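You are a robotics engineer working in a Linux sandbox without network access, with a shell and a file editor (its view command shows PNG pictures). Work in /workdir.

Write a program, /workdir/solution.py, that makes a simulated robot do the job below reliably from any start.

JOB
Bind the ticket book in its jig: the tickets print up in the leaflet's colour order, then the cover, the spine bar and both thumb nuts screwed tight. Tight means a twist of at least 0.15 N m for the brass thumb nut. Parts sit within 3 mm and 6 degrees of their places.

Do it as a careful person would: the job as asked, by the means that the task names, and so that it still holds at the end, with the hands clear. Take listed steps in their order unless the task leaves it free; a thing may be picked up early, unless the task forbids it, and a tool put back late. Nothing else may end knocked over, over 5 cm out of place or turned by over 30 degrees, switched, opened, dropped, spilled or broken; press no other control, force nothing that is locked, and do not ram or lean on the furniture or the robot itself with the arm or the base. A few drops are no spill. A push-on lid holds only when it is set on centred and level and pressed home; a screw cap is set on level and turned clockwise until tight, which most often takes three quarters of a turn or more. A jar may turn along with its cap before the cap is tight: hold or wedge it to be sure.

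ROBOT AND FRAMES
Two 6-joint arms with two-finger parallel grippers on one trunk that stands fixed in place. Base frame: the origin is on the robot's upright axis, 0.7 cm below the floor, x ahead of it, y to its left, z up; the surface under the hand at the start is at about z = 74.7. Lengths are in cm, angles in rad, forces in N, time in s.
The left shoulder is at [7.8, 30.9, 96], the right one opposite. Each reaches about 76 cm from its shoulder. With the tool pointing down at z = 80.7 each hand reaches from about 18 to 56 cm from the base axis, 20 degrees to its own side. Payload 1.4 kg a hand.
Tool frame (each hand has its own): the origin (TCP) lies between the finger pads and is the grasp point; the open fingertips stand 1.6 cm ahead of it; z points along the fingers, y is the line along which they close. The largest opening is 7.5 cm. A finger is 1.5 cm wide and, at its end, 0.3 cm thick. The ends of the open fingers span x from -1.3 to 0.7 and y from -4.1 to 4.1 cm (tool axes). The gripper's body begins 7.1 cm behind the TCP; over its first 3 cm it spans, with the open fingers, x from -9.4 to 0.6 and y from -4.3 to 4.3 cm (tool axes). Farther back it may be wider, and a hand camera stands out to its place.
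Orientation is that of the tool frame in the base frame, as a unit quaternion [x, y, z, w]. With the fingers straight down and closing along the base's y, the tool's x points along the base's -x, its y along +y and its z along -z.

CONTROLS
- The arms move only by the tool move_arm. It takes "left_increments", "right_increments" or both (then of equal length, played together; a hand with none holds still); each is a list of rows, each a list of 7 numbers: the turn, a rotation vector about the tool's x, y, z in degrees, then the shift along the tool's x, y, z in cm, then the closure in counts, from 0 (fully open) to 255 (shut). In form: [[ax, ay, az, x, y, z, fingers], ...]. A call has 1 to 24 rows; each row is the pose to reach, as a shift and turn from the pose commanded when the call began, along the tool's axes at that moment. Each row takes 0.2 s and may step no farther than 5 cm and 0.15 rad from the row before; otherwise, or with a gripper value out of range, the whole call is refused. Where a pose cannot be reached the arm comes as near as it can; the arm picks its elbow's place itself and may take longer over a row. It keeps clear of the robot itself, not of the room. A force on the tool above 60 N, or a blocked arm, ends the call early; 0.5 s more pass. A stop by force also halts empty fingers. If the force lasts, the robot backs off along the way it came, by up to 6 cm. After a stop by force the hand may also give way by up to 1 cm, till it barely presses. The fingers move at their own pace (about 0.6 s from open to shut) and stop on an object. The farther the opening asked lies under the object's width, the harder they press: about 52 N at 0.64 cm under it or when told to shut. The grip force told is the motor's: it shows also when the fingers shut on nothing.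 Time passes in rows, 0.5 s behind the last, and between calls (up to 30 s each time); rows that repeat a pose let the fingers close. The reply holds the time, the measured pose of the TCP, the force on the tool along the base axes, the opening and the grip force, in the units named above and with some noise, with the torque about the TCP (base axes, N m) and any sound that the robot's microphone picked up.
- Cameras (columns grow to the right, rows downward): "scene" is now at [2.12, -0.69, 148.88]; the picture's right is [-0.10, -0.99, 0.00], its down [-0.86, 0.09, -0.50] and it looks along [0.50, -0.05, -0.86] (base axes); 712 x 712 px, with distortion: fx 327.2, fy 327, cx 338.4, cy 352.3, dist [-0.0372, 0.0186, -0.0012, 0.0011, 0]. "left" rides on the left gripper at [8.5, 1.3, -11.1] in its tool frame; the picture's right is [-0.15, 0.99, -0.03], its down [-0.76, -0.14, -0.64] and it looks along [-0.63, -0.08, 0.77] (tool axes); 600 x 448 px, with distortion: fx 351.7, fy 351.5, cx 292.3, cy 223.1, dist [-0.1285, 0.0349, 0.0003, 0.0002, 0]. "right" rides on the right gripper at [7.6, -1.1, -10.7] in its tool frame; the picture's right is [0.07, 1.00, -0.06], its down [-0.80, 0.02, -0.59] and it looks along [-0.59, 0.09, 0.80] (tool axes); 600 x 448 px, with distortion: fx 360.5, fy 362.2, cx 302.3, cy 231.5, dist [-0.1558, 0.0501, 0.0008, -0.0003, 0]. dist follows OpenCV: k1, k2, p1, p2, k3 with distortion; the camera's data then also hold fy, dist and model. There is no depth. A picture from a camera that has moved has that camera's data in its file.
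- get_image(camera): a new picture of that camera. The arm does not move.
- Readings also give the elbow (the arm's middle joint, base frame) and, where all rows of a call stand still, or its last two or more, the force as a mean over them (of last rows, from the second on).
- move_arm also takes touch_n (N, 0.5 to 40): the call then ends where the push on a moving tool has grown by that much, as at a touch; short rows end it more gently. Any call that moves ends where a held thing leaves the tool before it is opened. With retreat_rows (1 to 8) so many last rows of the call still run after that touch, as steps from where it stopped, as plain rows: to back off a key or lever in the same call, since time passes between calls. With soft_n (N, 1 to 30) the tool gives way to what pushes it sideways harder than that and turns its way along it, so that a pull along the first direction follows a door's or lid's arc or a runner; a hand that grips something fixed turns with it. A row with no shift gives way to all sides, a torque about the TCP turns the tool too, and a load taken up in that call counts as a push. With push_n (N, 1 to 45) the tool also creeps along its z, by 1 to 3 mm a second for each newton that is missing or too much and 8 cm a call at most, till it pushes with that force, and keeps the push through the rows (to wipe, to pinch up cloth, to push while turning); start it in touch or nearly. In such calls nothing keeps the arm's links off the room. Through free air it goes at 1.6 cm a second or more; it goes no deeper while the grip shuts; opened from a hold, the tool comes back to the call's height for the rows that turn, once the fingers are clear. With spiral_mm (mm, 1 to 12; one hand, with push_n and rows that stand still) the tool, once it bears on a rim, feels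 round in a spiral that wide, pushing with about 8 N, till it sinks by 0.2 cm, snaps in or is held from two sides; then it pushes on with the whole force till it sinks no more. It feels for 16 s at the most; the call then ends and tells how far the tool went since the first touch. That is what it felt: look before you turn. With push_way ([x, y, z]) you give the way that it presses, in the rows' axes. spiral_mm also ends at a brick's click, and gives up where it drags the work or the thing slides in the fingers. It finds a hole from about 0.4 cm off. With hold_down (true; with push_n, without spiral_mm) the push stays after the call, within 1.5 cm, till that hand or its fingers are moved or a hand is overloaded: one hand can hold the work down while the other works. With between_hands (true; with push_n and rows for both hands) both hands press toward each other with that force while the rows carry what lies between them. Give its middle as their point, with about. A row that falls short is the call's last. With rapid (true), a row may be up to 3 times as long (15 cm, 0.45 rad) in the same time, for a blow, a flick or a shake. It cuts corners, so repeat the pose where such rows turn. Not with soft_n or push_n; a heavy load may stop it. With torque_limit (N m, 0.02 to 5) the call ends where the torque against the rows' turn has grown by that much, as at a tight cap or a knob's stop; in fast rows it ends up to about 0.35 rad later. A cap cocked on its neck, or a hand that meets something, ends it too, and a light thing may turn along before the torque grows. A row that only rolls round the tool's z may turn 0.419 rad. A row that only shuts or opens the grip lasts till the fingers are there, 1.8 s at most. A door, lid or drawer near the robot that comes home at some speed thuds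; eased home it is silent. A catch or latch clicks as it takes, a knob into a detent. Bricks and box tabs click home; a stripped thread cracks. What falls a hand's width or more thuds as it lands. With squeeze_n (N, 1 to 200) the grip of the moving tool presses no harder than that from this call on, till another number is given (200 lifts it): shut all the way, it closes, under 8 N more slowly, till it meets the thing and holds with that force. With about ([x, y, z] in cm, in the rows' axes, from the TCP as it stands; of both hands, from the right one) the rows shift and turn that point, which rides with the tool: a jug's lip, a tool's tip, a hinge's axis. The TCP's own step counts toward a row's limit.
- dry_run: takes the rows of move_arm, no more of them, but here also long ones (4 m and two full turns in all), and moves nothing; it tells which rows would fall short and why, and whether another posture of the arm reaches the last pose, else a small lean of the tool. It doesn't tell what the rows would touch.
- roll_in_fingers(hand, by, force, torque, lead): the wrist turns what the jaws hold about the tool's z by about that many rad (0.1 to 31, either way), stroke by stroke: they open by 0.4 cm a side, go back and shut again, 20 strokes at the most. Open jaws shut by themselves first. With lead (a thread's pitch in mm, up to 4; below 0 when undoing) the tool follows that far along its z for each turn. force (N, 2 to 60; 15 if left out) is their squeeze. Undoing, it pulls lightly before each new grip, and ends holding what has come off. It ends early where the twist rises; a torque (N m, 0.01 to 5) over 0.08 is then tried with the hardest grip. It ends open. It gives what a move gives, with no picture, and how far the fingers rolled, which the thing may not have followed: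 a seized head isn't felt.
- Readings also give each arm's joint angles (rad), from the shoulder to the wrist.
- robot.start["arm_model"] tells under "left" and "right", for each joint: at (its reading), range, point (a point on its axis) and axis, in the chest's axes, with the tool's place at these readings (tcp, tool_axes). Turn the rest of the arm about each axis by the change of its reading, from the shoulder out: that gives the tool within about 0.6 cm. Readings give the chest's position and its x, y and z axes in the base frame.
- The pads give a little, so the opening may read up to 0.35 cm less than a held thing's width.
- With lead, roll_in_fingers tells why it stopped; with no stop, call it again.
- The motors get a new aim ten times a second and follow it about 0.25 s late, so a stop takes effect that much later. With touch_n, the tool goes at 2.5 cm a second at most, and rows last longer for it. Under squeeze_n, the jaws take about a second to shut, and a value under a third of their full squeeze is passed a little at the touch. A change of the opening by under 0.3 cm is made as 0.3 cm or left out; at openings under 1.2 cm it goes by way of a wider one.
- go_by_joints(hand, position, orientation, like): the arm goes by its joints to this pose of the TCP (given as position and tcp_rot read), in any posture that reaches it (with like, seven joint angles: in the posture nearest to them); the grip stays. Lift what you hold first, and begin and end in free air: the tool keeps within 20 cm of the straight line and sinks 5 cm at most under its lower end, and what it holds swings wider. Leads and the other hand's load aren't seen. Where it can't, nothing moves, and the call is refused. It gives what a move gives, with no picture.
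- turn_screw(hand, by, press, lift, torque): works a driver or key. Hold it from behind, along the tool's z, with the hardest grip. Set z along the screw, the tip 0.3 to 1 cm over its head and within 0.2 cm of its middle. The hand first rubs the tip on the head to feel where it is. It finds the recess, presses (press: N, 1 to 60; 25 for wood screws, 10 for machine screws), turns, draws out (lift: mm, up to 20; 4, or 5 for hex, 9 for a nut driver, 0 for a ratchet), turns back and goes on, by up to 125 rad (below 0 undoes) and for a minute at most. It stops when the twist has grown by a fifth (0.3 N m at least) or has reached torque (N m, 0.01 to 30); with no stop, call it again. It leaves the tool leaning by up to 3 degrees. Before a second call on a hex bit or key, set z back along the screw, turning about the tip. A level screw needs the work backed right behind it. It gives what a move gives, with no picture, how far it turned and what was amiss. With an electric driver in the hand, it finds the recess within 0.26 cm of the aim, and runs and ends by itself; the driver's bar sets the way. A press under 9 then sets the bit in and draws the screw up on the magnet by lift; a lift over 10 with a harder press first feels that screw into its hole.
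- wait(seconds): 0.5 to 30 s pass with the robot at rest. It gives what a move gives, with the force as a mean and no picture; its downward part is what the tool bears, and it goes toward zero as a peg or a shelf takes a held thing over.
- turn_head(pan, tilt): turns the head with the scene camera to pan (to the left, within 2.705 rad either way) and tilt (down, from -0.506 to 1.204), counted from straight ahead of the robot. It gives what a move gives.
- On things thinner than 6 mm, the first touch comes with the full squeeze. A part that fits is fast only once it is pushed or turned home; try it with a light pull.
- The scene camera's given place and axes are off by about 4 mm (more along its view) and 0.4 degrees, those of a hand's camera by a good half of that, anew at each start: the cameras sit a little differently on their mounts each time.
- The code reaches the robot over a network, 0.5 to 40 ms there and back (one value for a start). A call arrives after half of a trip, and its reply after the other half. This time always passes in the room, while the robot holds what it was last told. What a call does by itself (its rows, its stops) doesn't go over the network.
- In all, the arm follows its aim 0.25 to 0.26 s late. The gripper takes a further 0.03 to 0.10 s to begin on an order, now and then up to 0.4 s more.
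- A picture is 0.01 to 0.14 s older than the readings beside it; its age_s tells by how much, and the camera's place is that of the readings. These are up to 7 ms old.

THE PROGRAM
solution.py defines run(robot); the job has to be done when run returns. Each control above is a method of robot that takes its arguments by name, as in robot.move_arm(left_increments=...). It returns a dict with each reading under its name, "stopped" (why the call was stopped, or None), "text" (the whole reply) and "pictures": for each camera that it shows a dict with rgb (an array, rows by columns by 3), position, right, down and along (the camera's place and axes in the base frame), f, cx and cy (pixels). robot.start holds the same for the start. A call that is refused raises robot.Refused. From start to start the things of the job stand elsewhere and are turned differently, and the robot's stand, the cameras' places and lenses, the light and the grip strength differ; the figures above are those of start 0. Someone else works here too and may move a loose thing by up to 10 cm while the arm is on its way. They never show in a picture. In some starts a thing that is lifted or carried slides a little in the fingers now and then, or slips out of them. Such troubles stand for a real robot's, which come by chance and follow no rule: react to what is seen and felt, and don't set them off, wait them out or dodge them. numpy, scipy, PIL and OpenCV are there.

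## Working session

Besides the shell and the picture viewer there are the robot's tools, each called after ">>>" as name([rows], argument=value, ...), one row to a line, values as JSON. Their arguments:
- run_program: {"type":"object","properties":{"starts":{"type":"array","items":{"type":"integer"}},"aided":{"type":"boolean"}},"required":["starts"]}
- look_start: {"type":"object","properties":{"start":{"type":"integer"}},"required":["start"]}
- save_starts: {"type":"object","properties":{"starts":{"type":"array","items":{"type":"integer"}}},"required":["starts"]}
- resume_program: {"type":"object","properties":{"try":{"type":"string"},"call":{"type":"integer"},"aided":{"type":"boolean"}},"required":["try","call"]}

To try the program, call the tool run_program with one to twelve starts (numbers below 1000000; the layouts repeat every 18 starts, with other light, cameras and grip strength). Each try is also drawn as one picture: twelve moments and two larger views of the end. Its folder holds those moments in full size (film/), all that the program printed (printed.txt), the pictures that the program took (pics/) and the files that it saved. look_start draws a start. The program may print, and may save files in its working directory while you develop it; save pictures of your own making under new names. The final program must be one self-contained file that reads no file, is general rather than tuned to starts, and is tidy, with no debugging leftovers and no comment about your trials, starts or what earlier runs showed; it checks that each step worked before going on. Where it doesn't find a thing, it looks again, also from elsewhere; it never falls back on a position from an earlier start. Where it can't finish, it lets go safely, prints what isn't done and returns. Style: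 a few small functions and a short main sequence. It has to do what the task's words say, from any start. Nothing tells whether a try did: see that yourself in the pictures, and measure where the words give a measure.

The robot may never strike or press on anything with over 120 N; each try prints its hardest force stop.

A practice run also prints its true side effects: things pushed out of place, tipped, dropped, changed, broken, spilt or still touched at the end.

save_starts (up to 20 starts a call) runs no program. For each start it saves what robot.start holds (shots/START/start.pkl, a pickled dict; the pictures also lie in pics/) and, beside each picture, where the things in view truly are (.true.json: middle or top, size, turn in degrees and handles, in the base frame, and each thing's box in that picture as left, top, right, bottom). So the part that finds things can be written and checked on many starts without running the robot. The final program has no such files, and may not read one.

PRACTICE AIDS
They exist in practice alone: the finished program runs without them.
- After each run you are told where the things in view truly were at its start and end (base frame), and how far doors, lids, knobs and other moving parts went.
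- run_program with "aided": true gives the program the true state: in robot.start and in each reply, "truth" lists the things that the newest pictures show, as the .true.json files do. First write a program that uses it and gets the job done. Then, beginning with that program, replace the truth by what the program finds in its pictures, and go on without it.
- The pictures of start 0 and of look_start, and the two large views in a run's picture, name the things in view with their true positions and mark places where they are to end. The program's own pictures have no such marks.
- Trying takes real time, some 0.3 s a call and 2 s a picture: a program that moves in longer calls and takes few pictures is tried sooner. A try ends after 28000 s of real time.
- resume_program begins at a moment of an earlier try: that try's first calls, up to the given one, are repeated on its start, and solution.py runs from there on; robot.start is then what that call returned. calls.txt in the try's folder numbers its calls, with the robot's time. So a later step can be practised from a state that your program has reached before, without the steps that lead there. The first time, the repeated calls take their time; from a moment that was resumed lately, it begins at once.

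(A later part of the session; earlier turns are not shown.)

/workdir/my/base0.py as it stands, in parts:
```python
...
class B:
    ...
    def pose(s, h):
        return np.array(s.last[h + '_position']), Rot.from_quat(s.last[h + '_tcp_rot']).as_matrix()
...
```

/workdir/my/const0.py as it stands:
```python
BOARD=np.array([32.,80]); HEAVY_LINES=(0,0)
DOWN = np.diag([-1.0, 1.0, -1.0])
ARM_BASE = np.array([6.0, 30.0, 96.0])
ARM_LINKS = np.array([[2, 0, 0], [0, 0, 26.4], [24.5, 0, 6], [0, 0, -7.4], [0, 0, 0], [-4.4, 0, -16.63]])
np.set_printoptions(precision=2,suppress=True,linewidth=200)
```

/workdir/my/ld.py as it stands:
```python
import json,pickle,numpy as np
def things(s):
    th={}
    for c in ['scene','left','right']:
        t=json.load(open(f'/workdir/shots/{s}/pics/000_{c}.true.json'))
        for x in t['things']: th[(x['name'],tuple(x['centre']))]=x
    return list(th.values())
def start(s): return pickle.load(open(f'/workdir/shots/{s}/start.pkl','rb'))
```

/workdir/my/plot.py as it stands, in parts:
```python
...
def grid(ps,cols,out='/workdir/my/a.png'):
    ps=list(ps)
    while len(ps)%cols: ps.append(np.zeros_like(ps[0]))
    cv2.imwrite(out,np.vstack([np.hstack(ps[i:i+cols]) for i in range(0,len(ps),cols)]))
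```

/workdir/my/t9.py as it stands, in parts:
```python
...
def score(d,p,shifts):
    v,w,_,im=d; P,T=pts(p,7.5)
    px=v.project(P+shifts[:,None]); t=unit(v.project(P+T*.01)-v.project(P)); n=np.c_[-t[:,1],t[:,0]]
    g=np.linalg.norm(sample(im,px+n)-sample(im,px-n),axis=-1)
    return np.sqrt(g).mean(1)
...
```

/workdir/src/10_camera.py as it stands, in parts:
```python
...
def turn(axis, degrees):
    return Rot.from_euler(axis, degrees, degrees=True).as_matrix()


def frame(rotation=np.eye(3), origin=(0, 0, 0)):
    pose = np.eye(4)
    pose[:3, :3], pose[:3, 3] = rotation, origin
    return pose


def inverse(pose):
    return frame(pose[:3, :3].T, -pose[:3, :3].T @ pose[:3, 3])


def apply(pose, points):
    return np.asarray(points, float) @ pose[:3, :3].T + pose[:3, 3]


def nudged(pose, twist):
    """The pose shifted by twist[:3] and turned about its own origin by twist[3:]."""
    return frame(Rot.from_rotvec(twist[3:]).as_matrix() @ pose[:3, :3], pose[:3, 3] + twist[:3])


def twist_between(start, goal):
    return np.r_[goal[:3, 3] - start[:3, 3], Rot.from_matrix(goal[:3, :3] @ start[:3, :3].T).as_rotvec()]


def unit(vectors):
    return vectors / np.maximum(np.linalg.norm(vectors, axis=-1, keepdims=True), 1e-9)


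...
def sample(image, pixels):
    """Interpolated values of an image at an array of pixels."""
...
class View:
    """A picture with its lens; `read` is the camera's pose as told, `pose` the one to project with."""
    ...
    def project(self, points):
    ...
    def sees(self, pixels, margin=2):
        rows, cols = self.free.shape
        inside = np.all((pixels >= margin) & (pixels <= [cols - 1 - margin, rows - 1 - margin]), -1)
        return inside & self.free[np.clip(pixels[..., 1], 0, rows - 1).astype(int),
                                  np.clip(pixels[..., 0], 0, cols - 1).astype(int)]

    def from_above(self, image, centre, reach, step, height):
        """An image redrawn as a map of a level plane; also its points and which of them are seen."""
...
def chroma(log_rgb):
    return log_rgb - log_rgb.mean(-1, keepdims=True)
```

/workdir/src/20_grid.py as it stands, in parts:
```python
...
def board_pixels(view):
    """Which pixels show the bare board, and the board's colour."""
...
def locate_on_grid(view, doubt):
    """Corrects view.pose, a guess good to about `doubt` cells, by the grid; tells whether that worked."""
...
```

View /workdir/my/a.png

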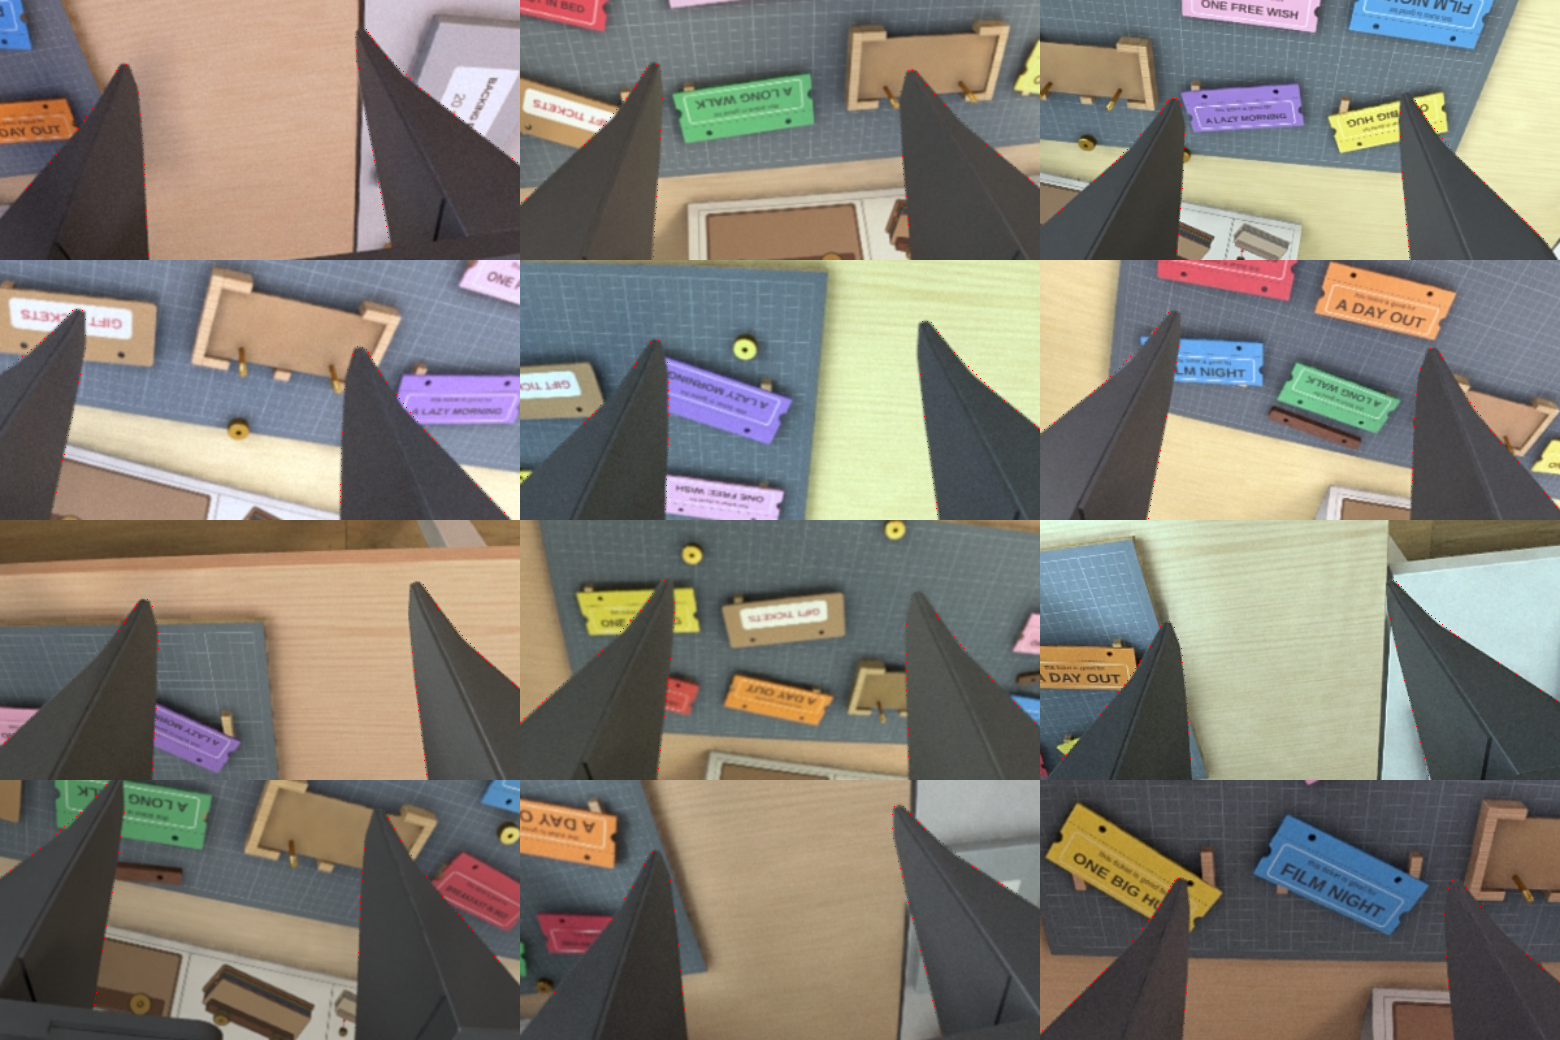

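```bash
cd /workdir
cat > src/40_board.py <<'E'


# ---------------------------------------------------------------- the board

class Board:
    """The board's frame, counted in cells of its grid: x away from the robot, y to the left, z up from its top."""

    def __init__(self, x, y, z, yaw, cell):
        self.values = np.array([x, y, z, yaw, cell])
        self.pose, self.cell = frame(turn("z", yaw), (x, y, z)), cell

    def from_base(self, pose):
        local = inverse(self.pose) @ pose
        return frame(local[:3, :3], local[:3, 3] / self.cell)

    def to_base(self, pose):
        return self.pose @ frame(pose[:3, :3], pose[:3, 3] * self.cell)


def best_on_lattice(score, centre, reach, counts, rounds):
    """The best of a lattice of candidates, which is laid ever finer round the best so far."""
    centre, reach, counts = np.array(centre, float), np.array(reach, float), np.array(counts)
    for _ in range(rounds):
        axes = [c + r * np.linspace(-1, 1, n) for c, r, n in zip(centre, reach, counts)]
        lattice = np.stack(np.meshgrid(*axes), -1).reshape(-1, len(axes))
        scores = np.concatenate([score(batch) for batch in np.array_split(lattice, len(lattice) // 2000 + 1)])
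        centre, reach, counts = lattice[scores.argmax()], 2.6 * reach / (counts - 1), np.full(len(axes), 7)
    return centre, scores.max()


def find_board(view):
    """Finds the grey board on the wooden table in a scene picture, or None."""
    view.pose = view.read
    warmth, _, _ = view.from_above(view.log[..., 0] - view.log[..., 2], (50, 0), (60, 100), 0.25, BOARD_HEIGHT)
    t = np.linspace(-0.95, 0.95, 12)
    rim = np.concatenate([np.c_[np.full(12, s), t][:, ::flip] for flip in (1, -1) for s in (1, -1)])
    outward = np.trunc(rim) @ [1, 1j]
    rim = rim * BOARD / 2 @ [1, 1j]

    def contrast(candidates, gap):
        x, y, yaw, cell = candidates.T[..., None]
        outer, inner = (4 * (x + 10 + 1j * (y + 100) + np.exp(1j * np.radians(yaw)) * (rim * cell + g * outward))
                        for g in (gap, -gap))
        outer, inner = (sample(warmth, np.stack([z.imag, z.real], -1)) for z in (outer, inner))
        return np.clip(outer - inner, -0.1, 0.45).mean(1)

    rough, _ = best_on_lattice(lambda c: contrast(c, 2.2), (45, 0, 0, 0.96), (18, 26, 24, 0.04), (19, 27, 17, 3), 2)
    (x, y, yaw, cell), score = best_on_lattice(lambda c: contrast(c, 0.5), rough, (1.6, 2, 2, 0.04), (9,) * 4, 3)
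    return Board(x, y, BOARD_HEIGHT, yaw, cell) if score > 0.15 else None
E
echo "BOARD_HEIGHT=75.0" >> my/const0.py
cat > my/dev.py <<'E'
import sys,os,pickle,time,glob; sys.path.insert(0,'/workdir/my')
from ld import *; from plot import *
for f in ['src/10_camera.py','my/const0.py','src/20_grid.py','src/30_kin.py','src/40_board.py']: exec(open('/workdir/'+f).read())
def all_things(s):
    th={}
    for k in map(int,os.listdir('/workdir/shots')):
        if k%18==s%18:
            for x in things(k): th.setdefault((x['name'],round(x['centre'][1]/4) if 'nut' in x['name'] else 0),x)
    return list(th.values())
def true_board(s):
    b=[x for x in all_things(s) if 'project' in x['name']]
    if not b: return None
    b=b[0]; sc=b['size'][0]/80
    return Board(*b['centre'][:2],b['foot_top_z'][0]+sc,b['yaw']+90,sc)
SH=sorted(map(int,os.listdir('/workdir/shots')))
E
cat > my/t10.py <<'E'
from dev import *
C={}
for s in SH:
    v=View(start(s)['pictures']['scene']); t=time.time(); b=find_board(v); t=time.time()-t; tb=true_board(s)
    if s<18 or b is None: print(s,f'{t:.2f}',None if b is None else b.values-(tb.values if tb else 0))
    if tb is None: continue
    v.pose=b.from_base(v.read); _,bc=board_pixels(v); vs=[(v,bc)]
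    for h in('left','right'):
        w=View(start(s)['pictures'][h]); w.pose=tb.from_base(w.read); w.free[150:]=False
        if locate_on_grid(w,2): vs.append((w,w.board_colour))
    for v,bc in vs:
      for x in all_things(s):
        n=x['name'].split(); n=n[0] if 'gift' in n else n[-1]
        if n in('board','boards','leaflet'): continue
        P=tb.from_base(frame(turn('z',x['yaw']+90),[*x['centre'][:2],x['foot_top_z'][n!='back']]))
        pts=apply(P,[[1.9,y,0] for y in np.linspace(-2.5,2.5,11)] if n not in('bar','nut') else [[0,y,0] for y in np.linspace(-2.5,2.5,11)] if n=='bar' else [[.55*np.cos(a),.55*np.sin(a),0] for a in range(6)])
        px=v.project(pts)
        if v.sees(px).all():
            c=np.median(sample(v.log,px),0)-bc
            if np.linalg.norm(chroma(c))>.2: C.setdefault(n,[]).append(c)
E2=np.array([[2,-1,-1]/np.sqrt(6),[0,1,-1]/np.sqrt(2)])
for n,c in C.items():
    c=np.array(c); t=c@E2.T; h=np.degrees(np.arctan2(t[:,1],t[:,0])); r=np.hypot(*t.T)
    print(n,len(c),'hue',np.percentile(h,[0,5,50,95,100]).round(),'sat',np.percentile(r,[0,5,50,95,100]),'lum',np.percentile(c.mean(1),[5,50,95]))
E
cd my; python3 t10.py
```

```text
0 0.22 [ 0.08  0.37 -0.62  0.17  0.  ]
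1 0.17 [-0.01 -0.32 -0.38  0.5   0.  ]
2 0.17 [ 0.6   0.41 -0.66 -0.13  0.01]
3 0.17 [-0.14 -0.37  0.55  0.31 -0.02]
4 0.19 [-0.03  0.72  0.52  0.38 -0.01]
5 0.18 [-0.75  0.38 -0.07 -0.62 -0.  ]
6 0.18 [48.08  3.92 75.    1.82  1.  ]
7 0.19 [-0.31  1.08  1.05 -0.82 -0.02]
8 0.18 [-0.15 -0.1   1.04 -0.66 -0.01]
9 0.20 [ 0.4   0.28 -0.34  0.16  0.01]
10 0.17 [-0.09 -0.63 -0.62  0.12  0.01]
11 0.17 [ 0.41 -0.59 -0.08 -0.26  0.  ]
12 0.16 [-0.11 -0.3  -0.23  0.02 -0.01]
13 0.17 [ 0.33 -0.11  0.51 -0.11 -0.01]
14 0.19 [-0.27  0.14 -0.14  0.3  -0.01]
15 0.18 [ 0.41 -0.37  0.16  0.12 -0.  ]
16 0.19 [-0.74  0.53  0.87 -0.3  -0.02]
17 0.19 [-1.4  -0.5   0.12 -0.62 -0.01]
red 37 hue [-10. -10.  -3.  10.  43.] sat [0.23 0.36 0.76 0.9  0.96] lum [-0.29  0.    0.2 ]
orange 43 hue [15. 29. 34. 39. 44.] sat [0.21 0.41 0.79 1.05 1.09] lum [-0.09  0.24  0.43]
yellow 40 hue [41. 48. 52. 54. 55.] sat [0.32 0.4  0.72 0.92 1.09] lum [-0.12  0.4   0.67]
green 35 hue [ 32.  93. 126. 134. 136.] sat [0.21 0.24 0.37 0.46 0.48] lum [-0.33  0.14  0.34]
blue 36 hue [-163. -161. -157. -151.   43.] sat [0.24 0.36 0.48 0.61 0.62] lum [0.   0.31 0.46]
purple 41 hue [-84. -82. -75. -68.  44.] sat [0.24 0.27 0.31 0.36 0.38] lum [0.09 0.39 0.58]
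pink 35 hue [-26. -25. -17.   3.  43.] sat [0.23 0.23 0.27 0.32 0.33] lum [0.22 0.63 0.78]
bar 42 hue [16. 18. 23. 29. 45.] sat [0.2  0.27 0.44 0.58 0.62] lum [-0.51 -0.2   0.04]
nut 83 hue [-16.  39.  45.  50.  53.] sat [0.21 0.31 0.63 0.92 1.12] lum [-0.54  0.14  0.6 ]
back 37 hue [27. 28. 33. 39. 45.] sat [0.24 0.39 0.45 0.54 0.55] lum [-0.    0.15  0.48]
cover 37 hue [26. 29. 34. 37. 44.] sat [0.27 0.35 0.44 0.52 0.54] lum [-0.11  0.24  0.45]
```

```bash
cd /workdir/my; cat > t11.py <<'E'
from dev import *
s=0
L=pickle.load(open(f'../runs/008_start{s}/log.pkl','rb')); tb=true_board(s); V=[]
for l in L:
    if l['tag']!='cal': continue
    v=View(l['pic']); v.pose=tb.from_base(v.read); v.free[330:]=False
    if locate_on_grid(v,2): v.free[165:]=False; V.append(v)
ims=[]
for x in all_things(s):
    n=x['name'].split(); n=n[0] if 'gift' in n else n[-1]
    if n not in('pink','yellow','cover','bar','green','purple'): continue
    P=tb.from_base(frame(turn('z',x['yaw']+90),x['centre'])); P[2,3]={'bar':.8,'cover':1.05}.get(n,1.0)
    k=56; a,b=np.meshgrid(np.arange(3.5,-3.5,-1/k),np.arange(7,-7,-1/k),indexing='ij'); G=apply(P,np.stack([a,b,0*a],-1))
    v=max(V,key=lambda v:v.sees(v.project(G[::20,::20])).mean()*3+unit(v.pose[:3,3]-P[:3,3])[2])
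    im=cv2.remap(v.rgb,v.project(G).astype('f4'),None,cv2.INTER_CUBIC)
    for i in range(-3,4):
        for j in range(-6,7): cv2.circle(im,(int((7-j)*k),int((3.5-i)*k)),1,(255,0,0),-1)
    print(n,apply(inverse(P),v.pose[:3,3])); ims.append(im[...,::-1])
grid(ims,2)
E
python3 t11.py
```

```text
yellow [18.27  6.78 20.88]
green [-14.88  -3.92  24.1 ]
purple [-3.91 -5.92 25.92]
pink [-7.    9.59 26.63]
cover [-17.08   2.99  24.05]
bar [ 12.43 -11.65  22.38]
```

View /workdir/my/a.png

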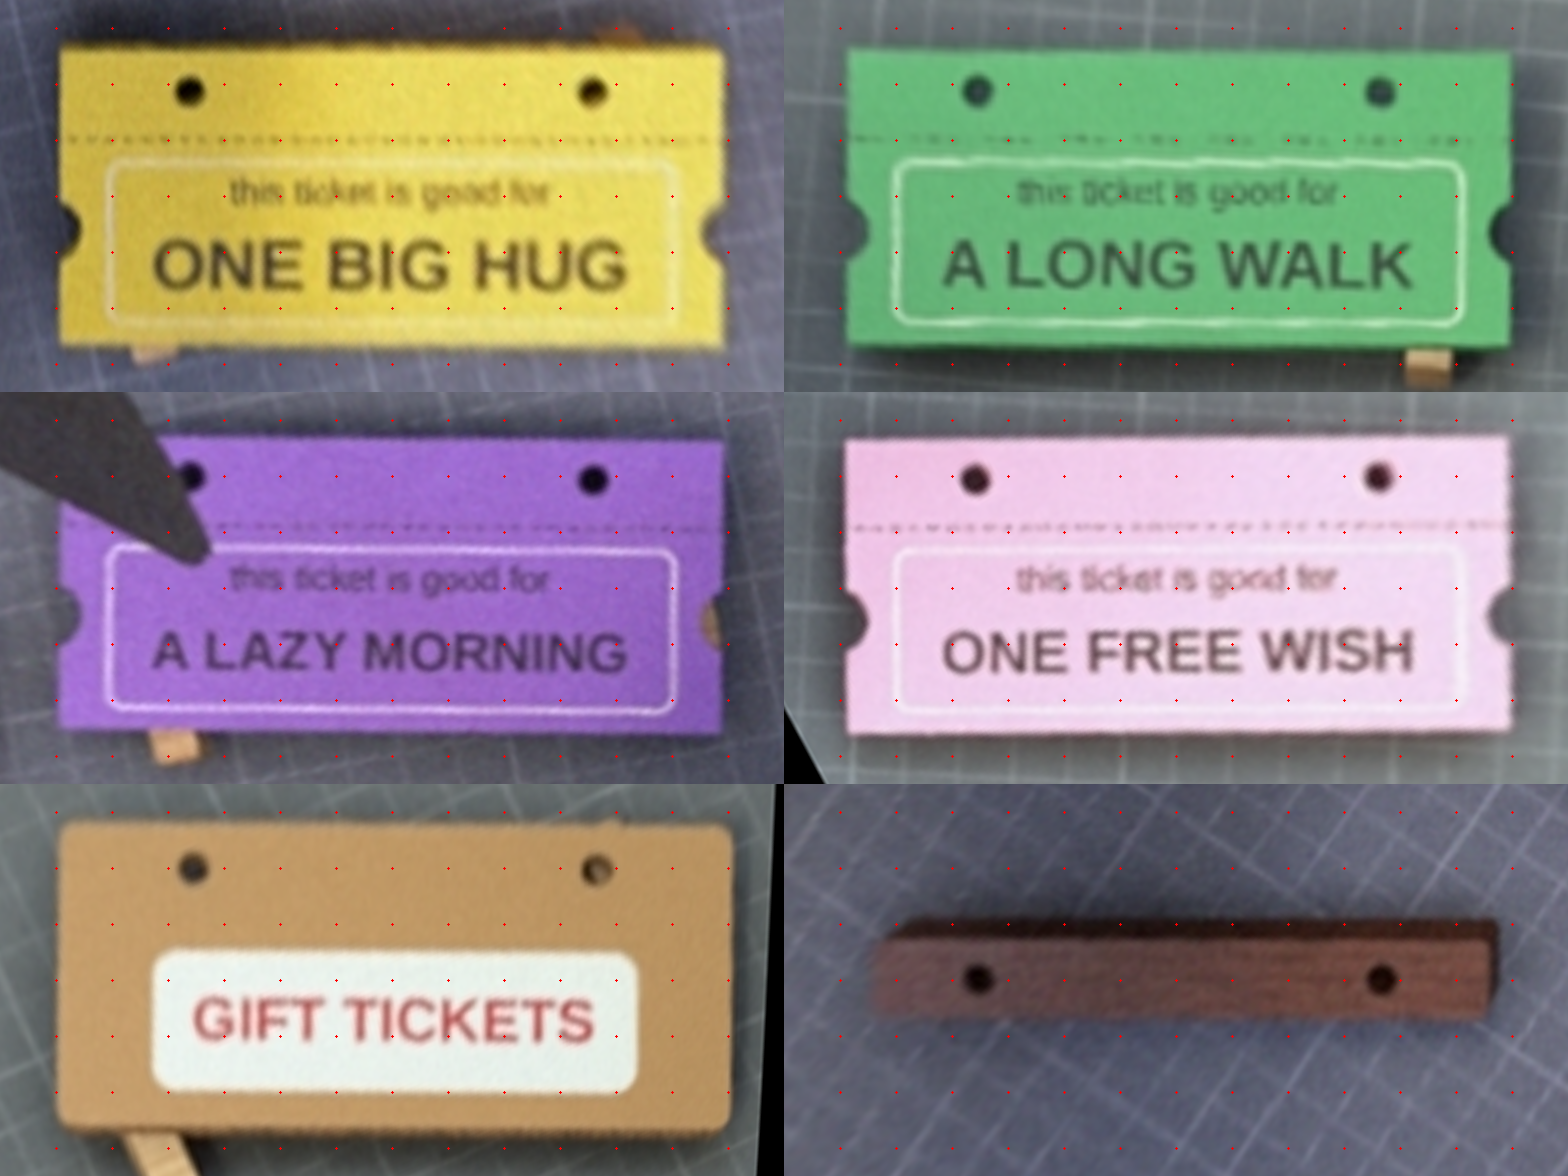

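```bash
cd /workdir; cat > src/50_parts.py <<'E'


# ---------------------------------------------------------------- finding parts in pictures

class Part:
    """A flat part. Its frame lies in the middle of its top face, y along it, x toward its holes."""

    def __init__(self, name, kind, colour):
        self.name, self.kind, self.colour = name, kind, np.array(colour, float)
        self.width, self.length, self.thick, hole_x = SIZES[kind]
        self.pose = None
        angles = np.linspace(0, 2 * np.pi, 48, endpoint=False)
        circle = np.c_[np.cos(angles), np.sin(angles), 0 * angles]
        if kind == "nut":
            self.holes = np.zeros((1, 3))
            rim, outward, self.plain = circle * self.width / 2, circle, circle[::2] * 0.58
        else:
            self.holes = np.array([[hole_x, -POST_SPACING / 2, 0], [hole_x, POST_SPACING / 2, 0]])
            along = np.linspace(-1, 1, 28) * (self.length / 2 - 0.4)
            across = [x for x in np.linspace(-1, 1, 14) * (self.width / 2 - 0.3)
                      if kind != "ticket" or abs(x - NOTCH_X) > 0.75]
            rim = np.array([p for s in (1, -1) for p in [[s * self.width / 2, y, 0] for y in along]
                            + [[x, s * self.length / 2, 0] for x in across]])
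            outward = np.trunc(rim / [self.width, self.length, 1] * 2.001)
            self.plain = np.array([[hole_x, y, 0] for y in along if abs(abs(y) - POST_SPACING / 2) > 0.6])
        ring = circle[::3]
        self.rim = np.concatenate([rim] + [hole + ring * HOLE_RADIUS for hole in self.holes])
        self.outward = np.concatenate([outward] + [-ring] * len(self.holes))
        self.on_hole = np.arange(len(self.rim)) >= len(rim)

    def distance(self, points):
        """How far points, given in the part's frame, lie outside its outline."""
        if self.kind == "nut":
            return np.hypot(points[..., 0], points[..., 1]) - self.width / 2
        return np.maximum(abs(points[..., 0]) - self.width / 2, abs(points[..., 1]) - self.length / 2)


def describe_colour(relative):
    """Hue (degrees), saturation and brightness of log colours taken relative to a grey."""
    a, b = relative @ np.array([2, -1, -1]) / 6 ** 0.5, relative @ np.array([0, 1, -1]) / 2 ** 0.5
    return np.stack([np.degrees(np.arctan2(b, a)), np.hypot(a, b), relative.mean(-1)], -1)


def colour_gap(colours, wanted):
    hue = (colours[..., 0] - wanted[0] + 180) % 360 - 180
    saturation = np.log((colours[..., 1] + 0.02) / wanted[1])
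    return np.hypot(hue / (8 + 2.5 / wanted[1]), saturation / 0.45)


def ramp(values, low, high):
    return np.clip((values - low) / (high - low), 0, 1)


def silhouette(view, part, pose):
    """The points of a part's outline as this camera sees it, and how sharply each can be told."""
    eye = apply(inverse(pose), view.pose[:3, 3])
    foot = part.rim - [0, 0, part.thick]
    side = np.linalg.norm(np.cross(unit(part.rim - eye), unit(foot - eye)), axis=1) * view.lens[0, 0]
    side *= np.maximum((unit((eye - part.rim) * [1, 1, 0]) * part.outward).sum(1), 0) * ~part.on_hole
    if part.thick > 0.5:
        return np.where(side[:, None] > 0, foot, part.rim), np.where(side > 0, 0.5, 1.0)
    return part.rim, 1 / (1 + (side / 1.5) ** 2)


def find_edges(view, part, pose, points, reach):
    """Looks across each outline point for the place where the part's colour ends."""
    pixels = view.project(apply(pose, points))
    along = unit(view.project(apply(pose, points + 0.01 * np.cross(part.outward, [0, 0, 1]))) - pixels)
    normals = np.c_[along[:, 1], -along[:, 0]]
    steps = np.arange(-reach - 3, reach + 3.1, 0.5)
    lines = pixels[:, None] + steps[:, None] * normals[:, None]
    profile = np.mean([sample(view.rgb, lines + shift * along[:, None]) for shift in (-1, 0, 1)], 0)
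    plain = view.project(apply(pose, part.plain))
    plain = plain[view.sees(plain)] if view.sees(plain).any() else plain
    off = np.log(profile + 8) - np.median(sample(view.log, plain), 0)
    alike = 1 / (1 + (np.linalg.norm(chroma(off), axis=2) / (0.3 if part.kind == "nut" else 0.12)) ** 2)
    change = np.linalg.norm(profile[:, 4:] - profile[:, :-4], axis=2)
    if part.thick > 0.5:
        tint_change = 150 * np.linalg.norm(chroma(off[:, 4:] - off[:, :-4]), axis=2)
        change = np.where(part.on_hole[:, None], change, np.hypot(0.3 * change, tint_change))
    ends = np.where(part.on_hole[:, None], 1.0, 1.15 - alike[:, 12:])
    merit = np.sqrt(change[:, 4:-4]) * alike[:, 1:-11] * ends / (1 + 0.5 * (steps[6:-6] / reach) ** 2)
    window = merit.argmax(1)[:, None] + np.arange(9)
    peak = np.take_along_axis(change, window, 1)
    mass = np.maximum(peak - 0.6 * peak.max(1, keepdims=True), 1e-6)
    found = pixels + normals * ((steps[2:-2][window] * mass).sum(1) / mass.sum(1))[:, None]
    inside = np.take_along_axis(alike, window[:, :1], 1)[:, 0]
    return found, normals, view.sees(pixels, 4), ramp(peak.max(1), 5, 16) * ramp(inside, 0.1, 0.4)


def fit_part(view, part, guess, freedom, reaches=(9, 5, 3, 2)):
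    """Fits a part's pose to a picture. `freedom` bounds each shift and turn along the part's own axes.

    Gives the pose and, for each outline point, 1 where it lies on an edge, 0 where not, NaN where hidden."""
    state, spread = np.zeros(7), np.r_[freedom, 0.3]

    def posed(values):
        return guess @ nudged(np.eye(4), values[:6])

    for reach in reaches:
        points, sharp = silhouette(view, part, posed(state))
        found, normals, seen, clear = find_edges(view, part, posed(state), points, reach)

        def misfit(values):
            return ((view.project(apply(posed(values), points)) - found) * normals).sum(1) + values[6]

        slopes = np.array([misfit(state + 1e-4 * e) - misfit(state) for e in np.eye(7)]).T * 1e4
        for width in (reach, reach / 2, reach / 3, reach / 4):
            error = misfit(state)
            weight = seen * clear * sharp / (1 + (error / width) ** 2)
            state += np.linalg.lstsq(np.r_[slopes * weight[:, None], np.diag(1 / spread)],
                                     -np.r_[error * weight, state / spread], rcond=None)[0]
    view.fit = dict(found=found, error=misfit(state), weight=weight, bias=state[6])  # DEV
    return posed(state), np.where(seen, (abs(misfit(state)) * sharp < 1.0) & (clear > 0.3), np.nan)


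def support(agreement):
    """The share of the visible outline points that lie on an edge; small where few are visible."""
    return np.nansum(agreement) / max(np.isfinite(agreement).sum(), 0.35 * len(agreement))
E
cat >> my/const0.py <<'E'
SIZES = {"ticket": (5.2, 11.8, 0.2, 1.9), "cover": (5.4, 12.0, 0.25, 1.9), "bar": (1.4, 11.0, 0.8, 0), "nut": (1.8, 1.8, 1.0, 0)}
POST_SPACING=7.2; HOLE_RADIUS=0.27; NOTCH_X=-0.65
COLOURS = {"red": (-3, 0.76, 0.0), "orange": (34, 0.82, 0.24), "yellow": (52, 0.72, 0.4), "green": (126, 0.38, 0.14),
           "blue": (-157, 0.48, 0.3), "purple": (-75, 0.31, 0.39), "pink": (-17, 0.25, 0.63),
           "cover": (34, 0.44, 0.24), "bar": (23, 0.44, -0.2), "nut": (45, 0.7, 0.14)}
E
sed -i "s#'src/40_board.py'\]#'src/40_board.py','src/50_parts.py']#" my/dev.py
cat >> my/dev.py <<'E'
def short(x):
    n=x['name'].split(); return n[0] if 'gift' in n else n[-1]
def mkpart(n): return Part(n,n if n in SIZES else 'ticket',COLOURS[n])
E
cat > my/t12.py <<'E'
from dev import *
RES={}
for s in (0,2,7):
  L=pickle.load(open(f'../runs/008_start{s}/log.pkl','rb')); tb=true_board(s); V=[]
  for l in L:
    if l['tag']!='cal': continue
    v=View(l['pic']); v.pose=tb.from_base(v.read); v.free[330:]=False
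    if locate_on_grid(v,2): v.free[165:,:240]=False; v.free[150:,360:]=False; V.append(v)
  for x in all_things(s):
    n=short(x)
    if n not in COLOURS: continue
    part=mkpart(n)
    P=tb.from_base(frame(turn('z',x['yaw']+90),x['centre'])); P[2,3]={'bar':.8,'cover':1.05}.get(n,1.0)
    o=[];o6=[]
    for v in V:
        if v.sees(v.project(apply(P,part.rim))).mean()<.97 or np.linalg.norm(v.pose[:3,3]-P[:3,3])>36: continue
        t=time.time(); Q,ag=fit_part(v,part,P,[1,1,1e-4,1e-5,1e-5,.2]); t=time.time()-t
        o.append([*twist_between(P,Q)[[0,1,5]],support(ag),v.fit['bias']])
        if n not in('bar','nut'): RES.setdefault(part.kind,[]).append(v.fit['error']*np.linalg.norm(v.pose[:3,3]-P[:3,3])/360)
        Q6,ag=fit_part(v,part,Q,[1,1,1,.1,.1,.2],(3,2)); o6.append(twist_between(Q,Q6)*[1,1,1,57,57,57])
    if len(o)>1 and (s==0 or n in SIZES): print(s,n,len(o),f'{t:.2f}',np.mean(o,0),np.round(np.std(o,0)[:3],3),'6dof',np.mean(o6,0)[2],np.std(o6,0))
for k,r in RES.items():
    part=mkpart('red' if k=='ticket' else k); r=np.median(r,0)
    for d in ([1,0],[-1,0],[0,1],[0,-1]):
        m=(part.outward[:,:2]@d>.8); print(k,d,round(r[m&~part.on_hole].mean(),3),round(r[m&part.on_hole].mean(),3))
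E
cd my; python3 t12.py
```

```text
0 yellow 2 0.01 [ 0.02 -0.02 -0.    1.    0.33] [0.   0.01 0.  ] 6dof -0.009629581610096416 [0.01 0.   0.01 0.03 0.05 0.03]
0 bar 3 0.02 [ 0.05  0.05 -0.    1.    0.07] [0.   0.01 0.  ] 6dof -0.1796315711207963 [0.01 0.16 0.18 1.46 0.97 0.48]
0 nut 5 0.01 [-0.02 -0.06  0.    0.69 -0.06] [0.02 0.07 0.  ] 6dof -0.6896260827050764 [0.09 0.26 0.2  1.5  0.51 0.02]
0 nut 6 0.01 [ 0.11 -0.01  0.    0.6   0.  ] [0.05 0.04 0.  ] 6dof -0.5459445866902634 [0.26 0.29 0.21 1.83 1.53 0.07]
7 nut 2 0.01 [-0.01  0.17  0.    0.73 -0.17] [0.01 0.01 0.  ] 6dof -0.6525682293348907 [0.   0.06 0.05 0.1  0.17 0.03]
ticket [1, 0] -0.003 -0.006
ticket [-1, 0] -0.003 -0.008
ticket [0, 1] -0.0 -0.006
ticket [0, -1] -0.0 -0.005
cover [1, 0] -0.002 -0.002
cover [-1, 0] -0.021 -0.005
cover [0, 1] -0.01 -0.0
cover [0, -1] -0.002 -0.003
```

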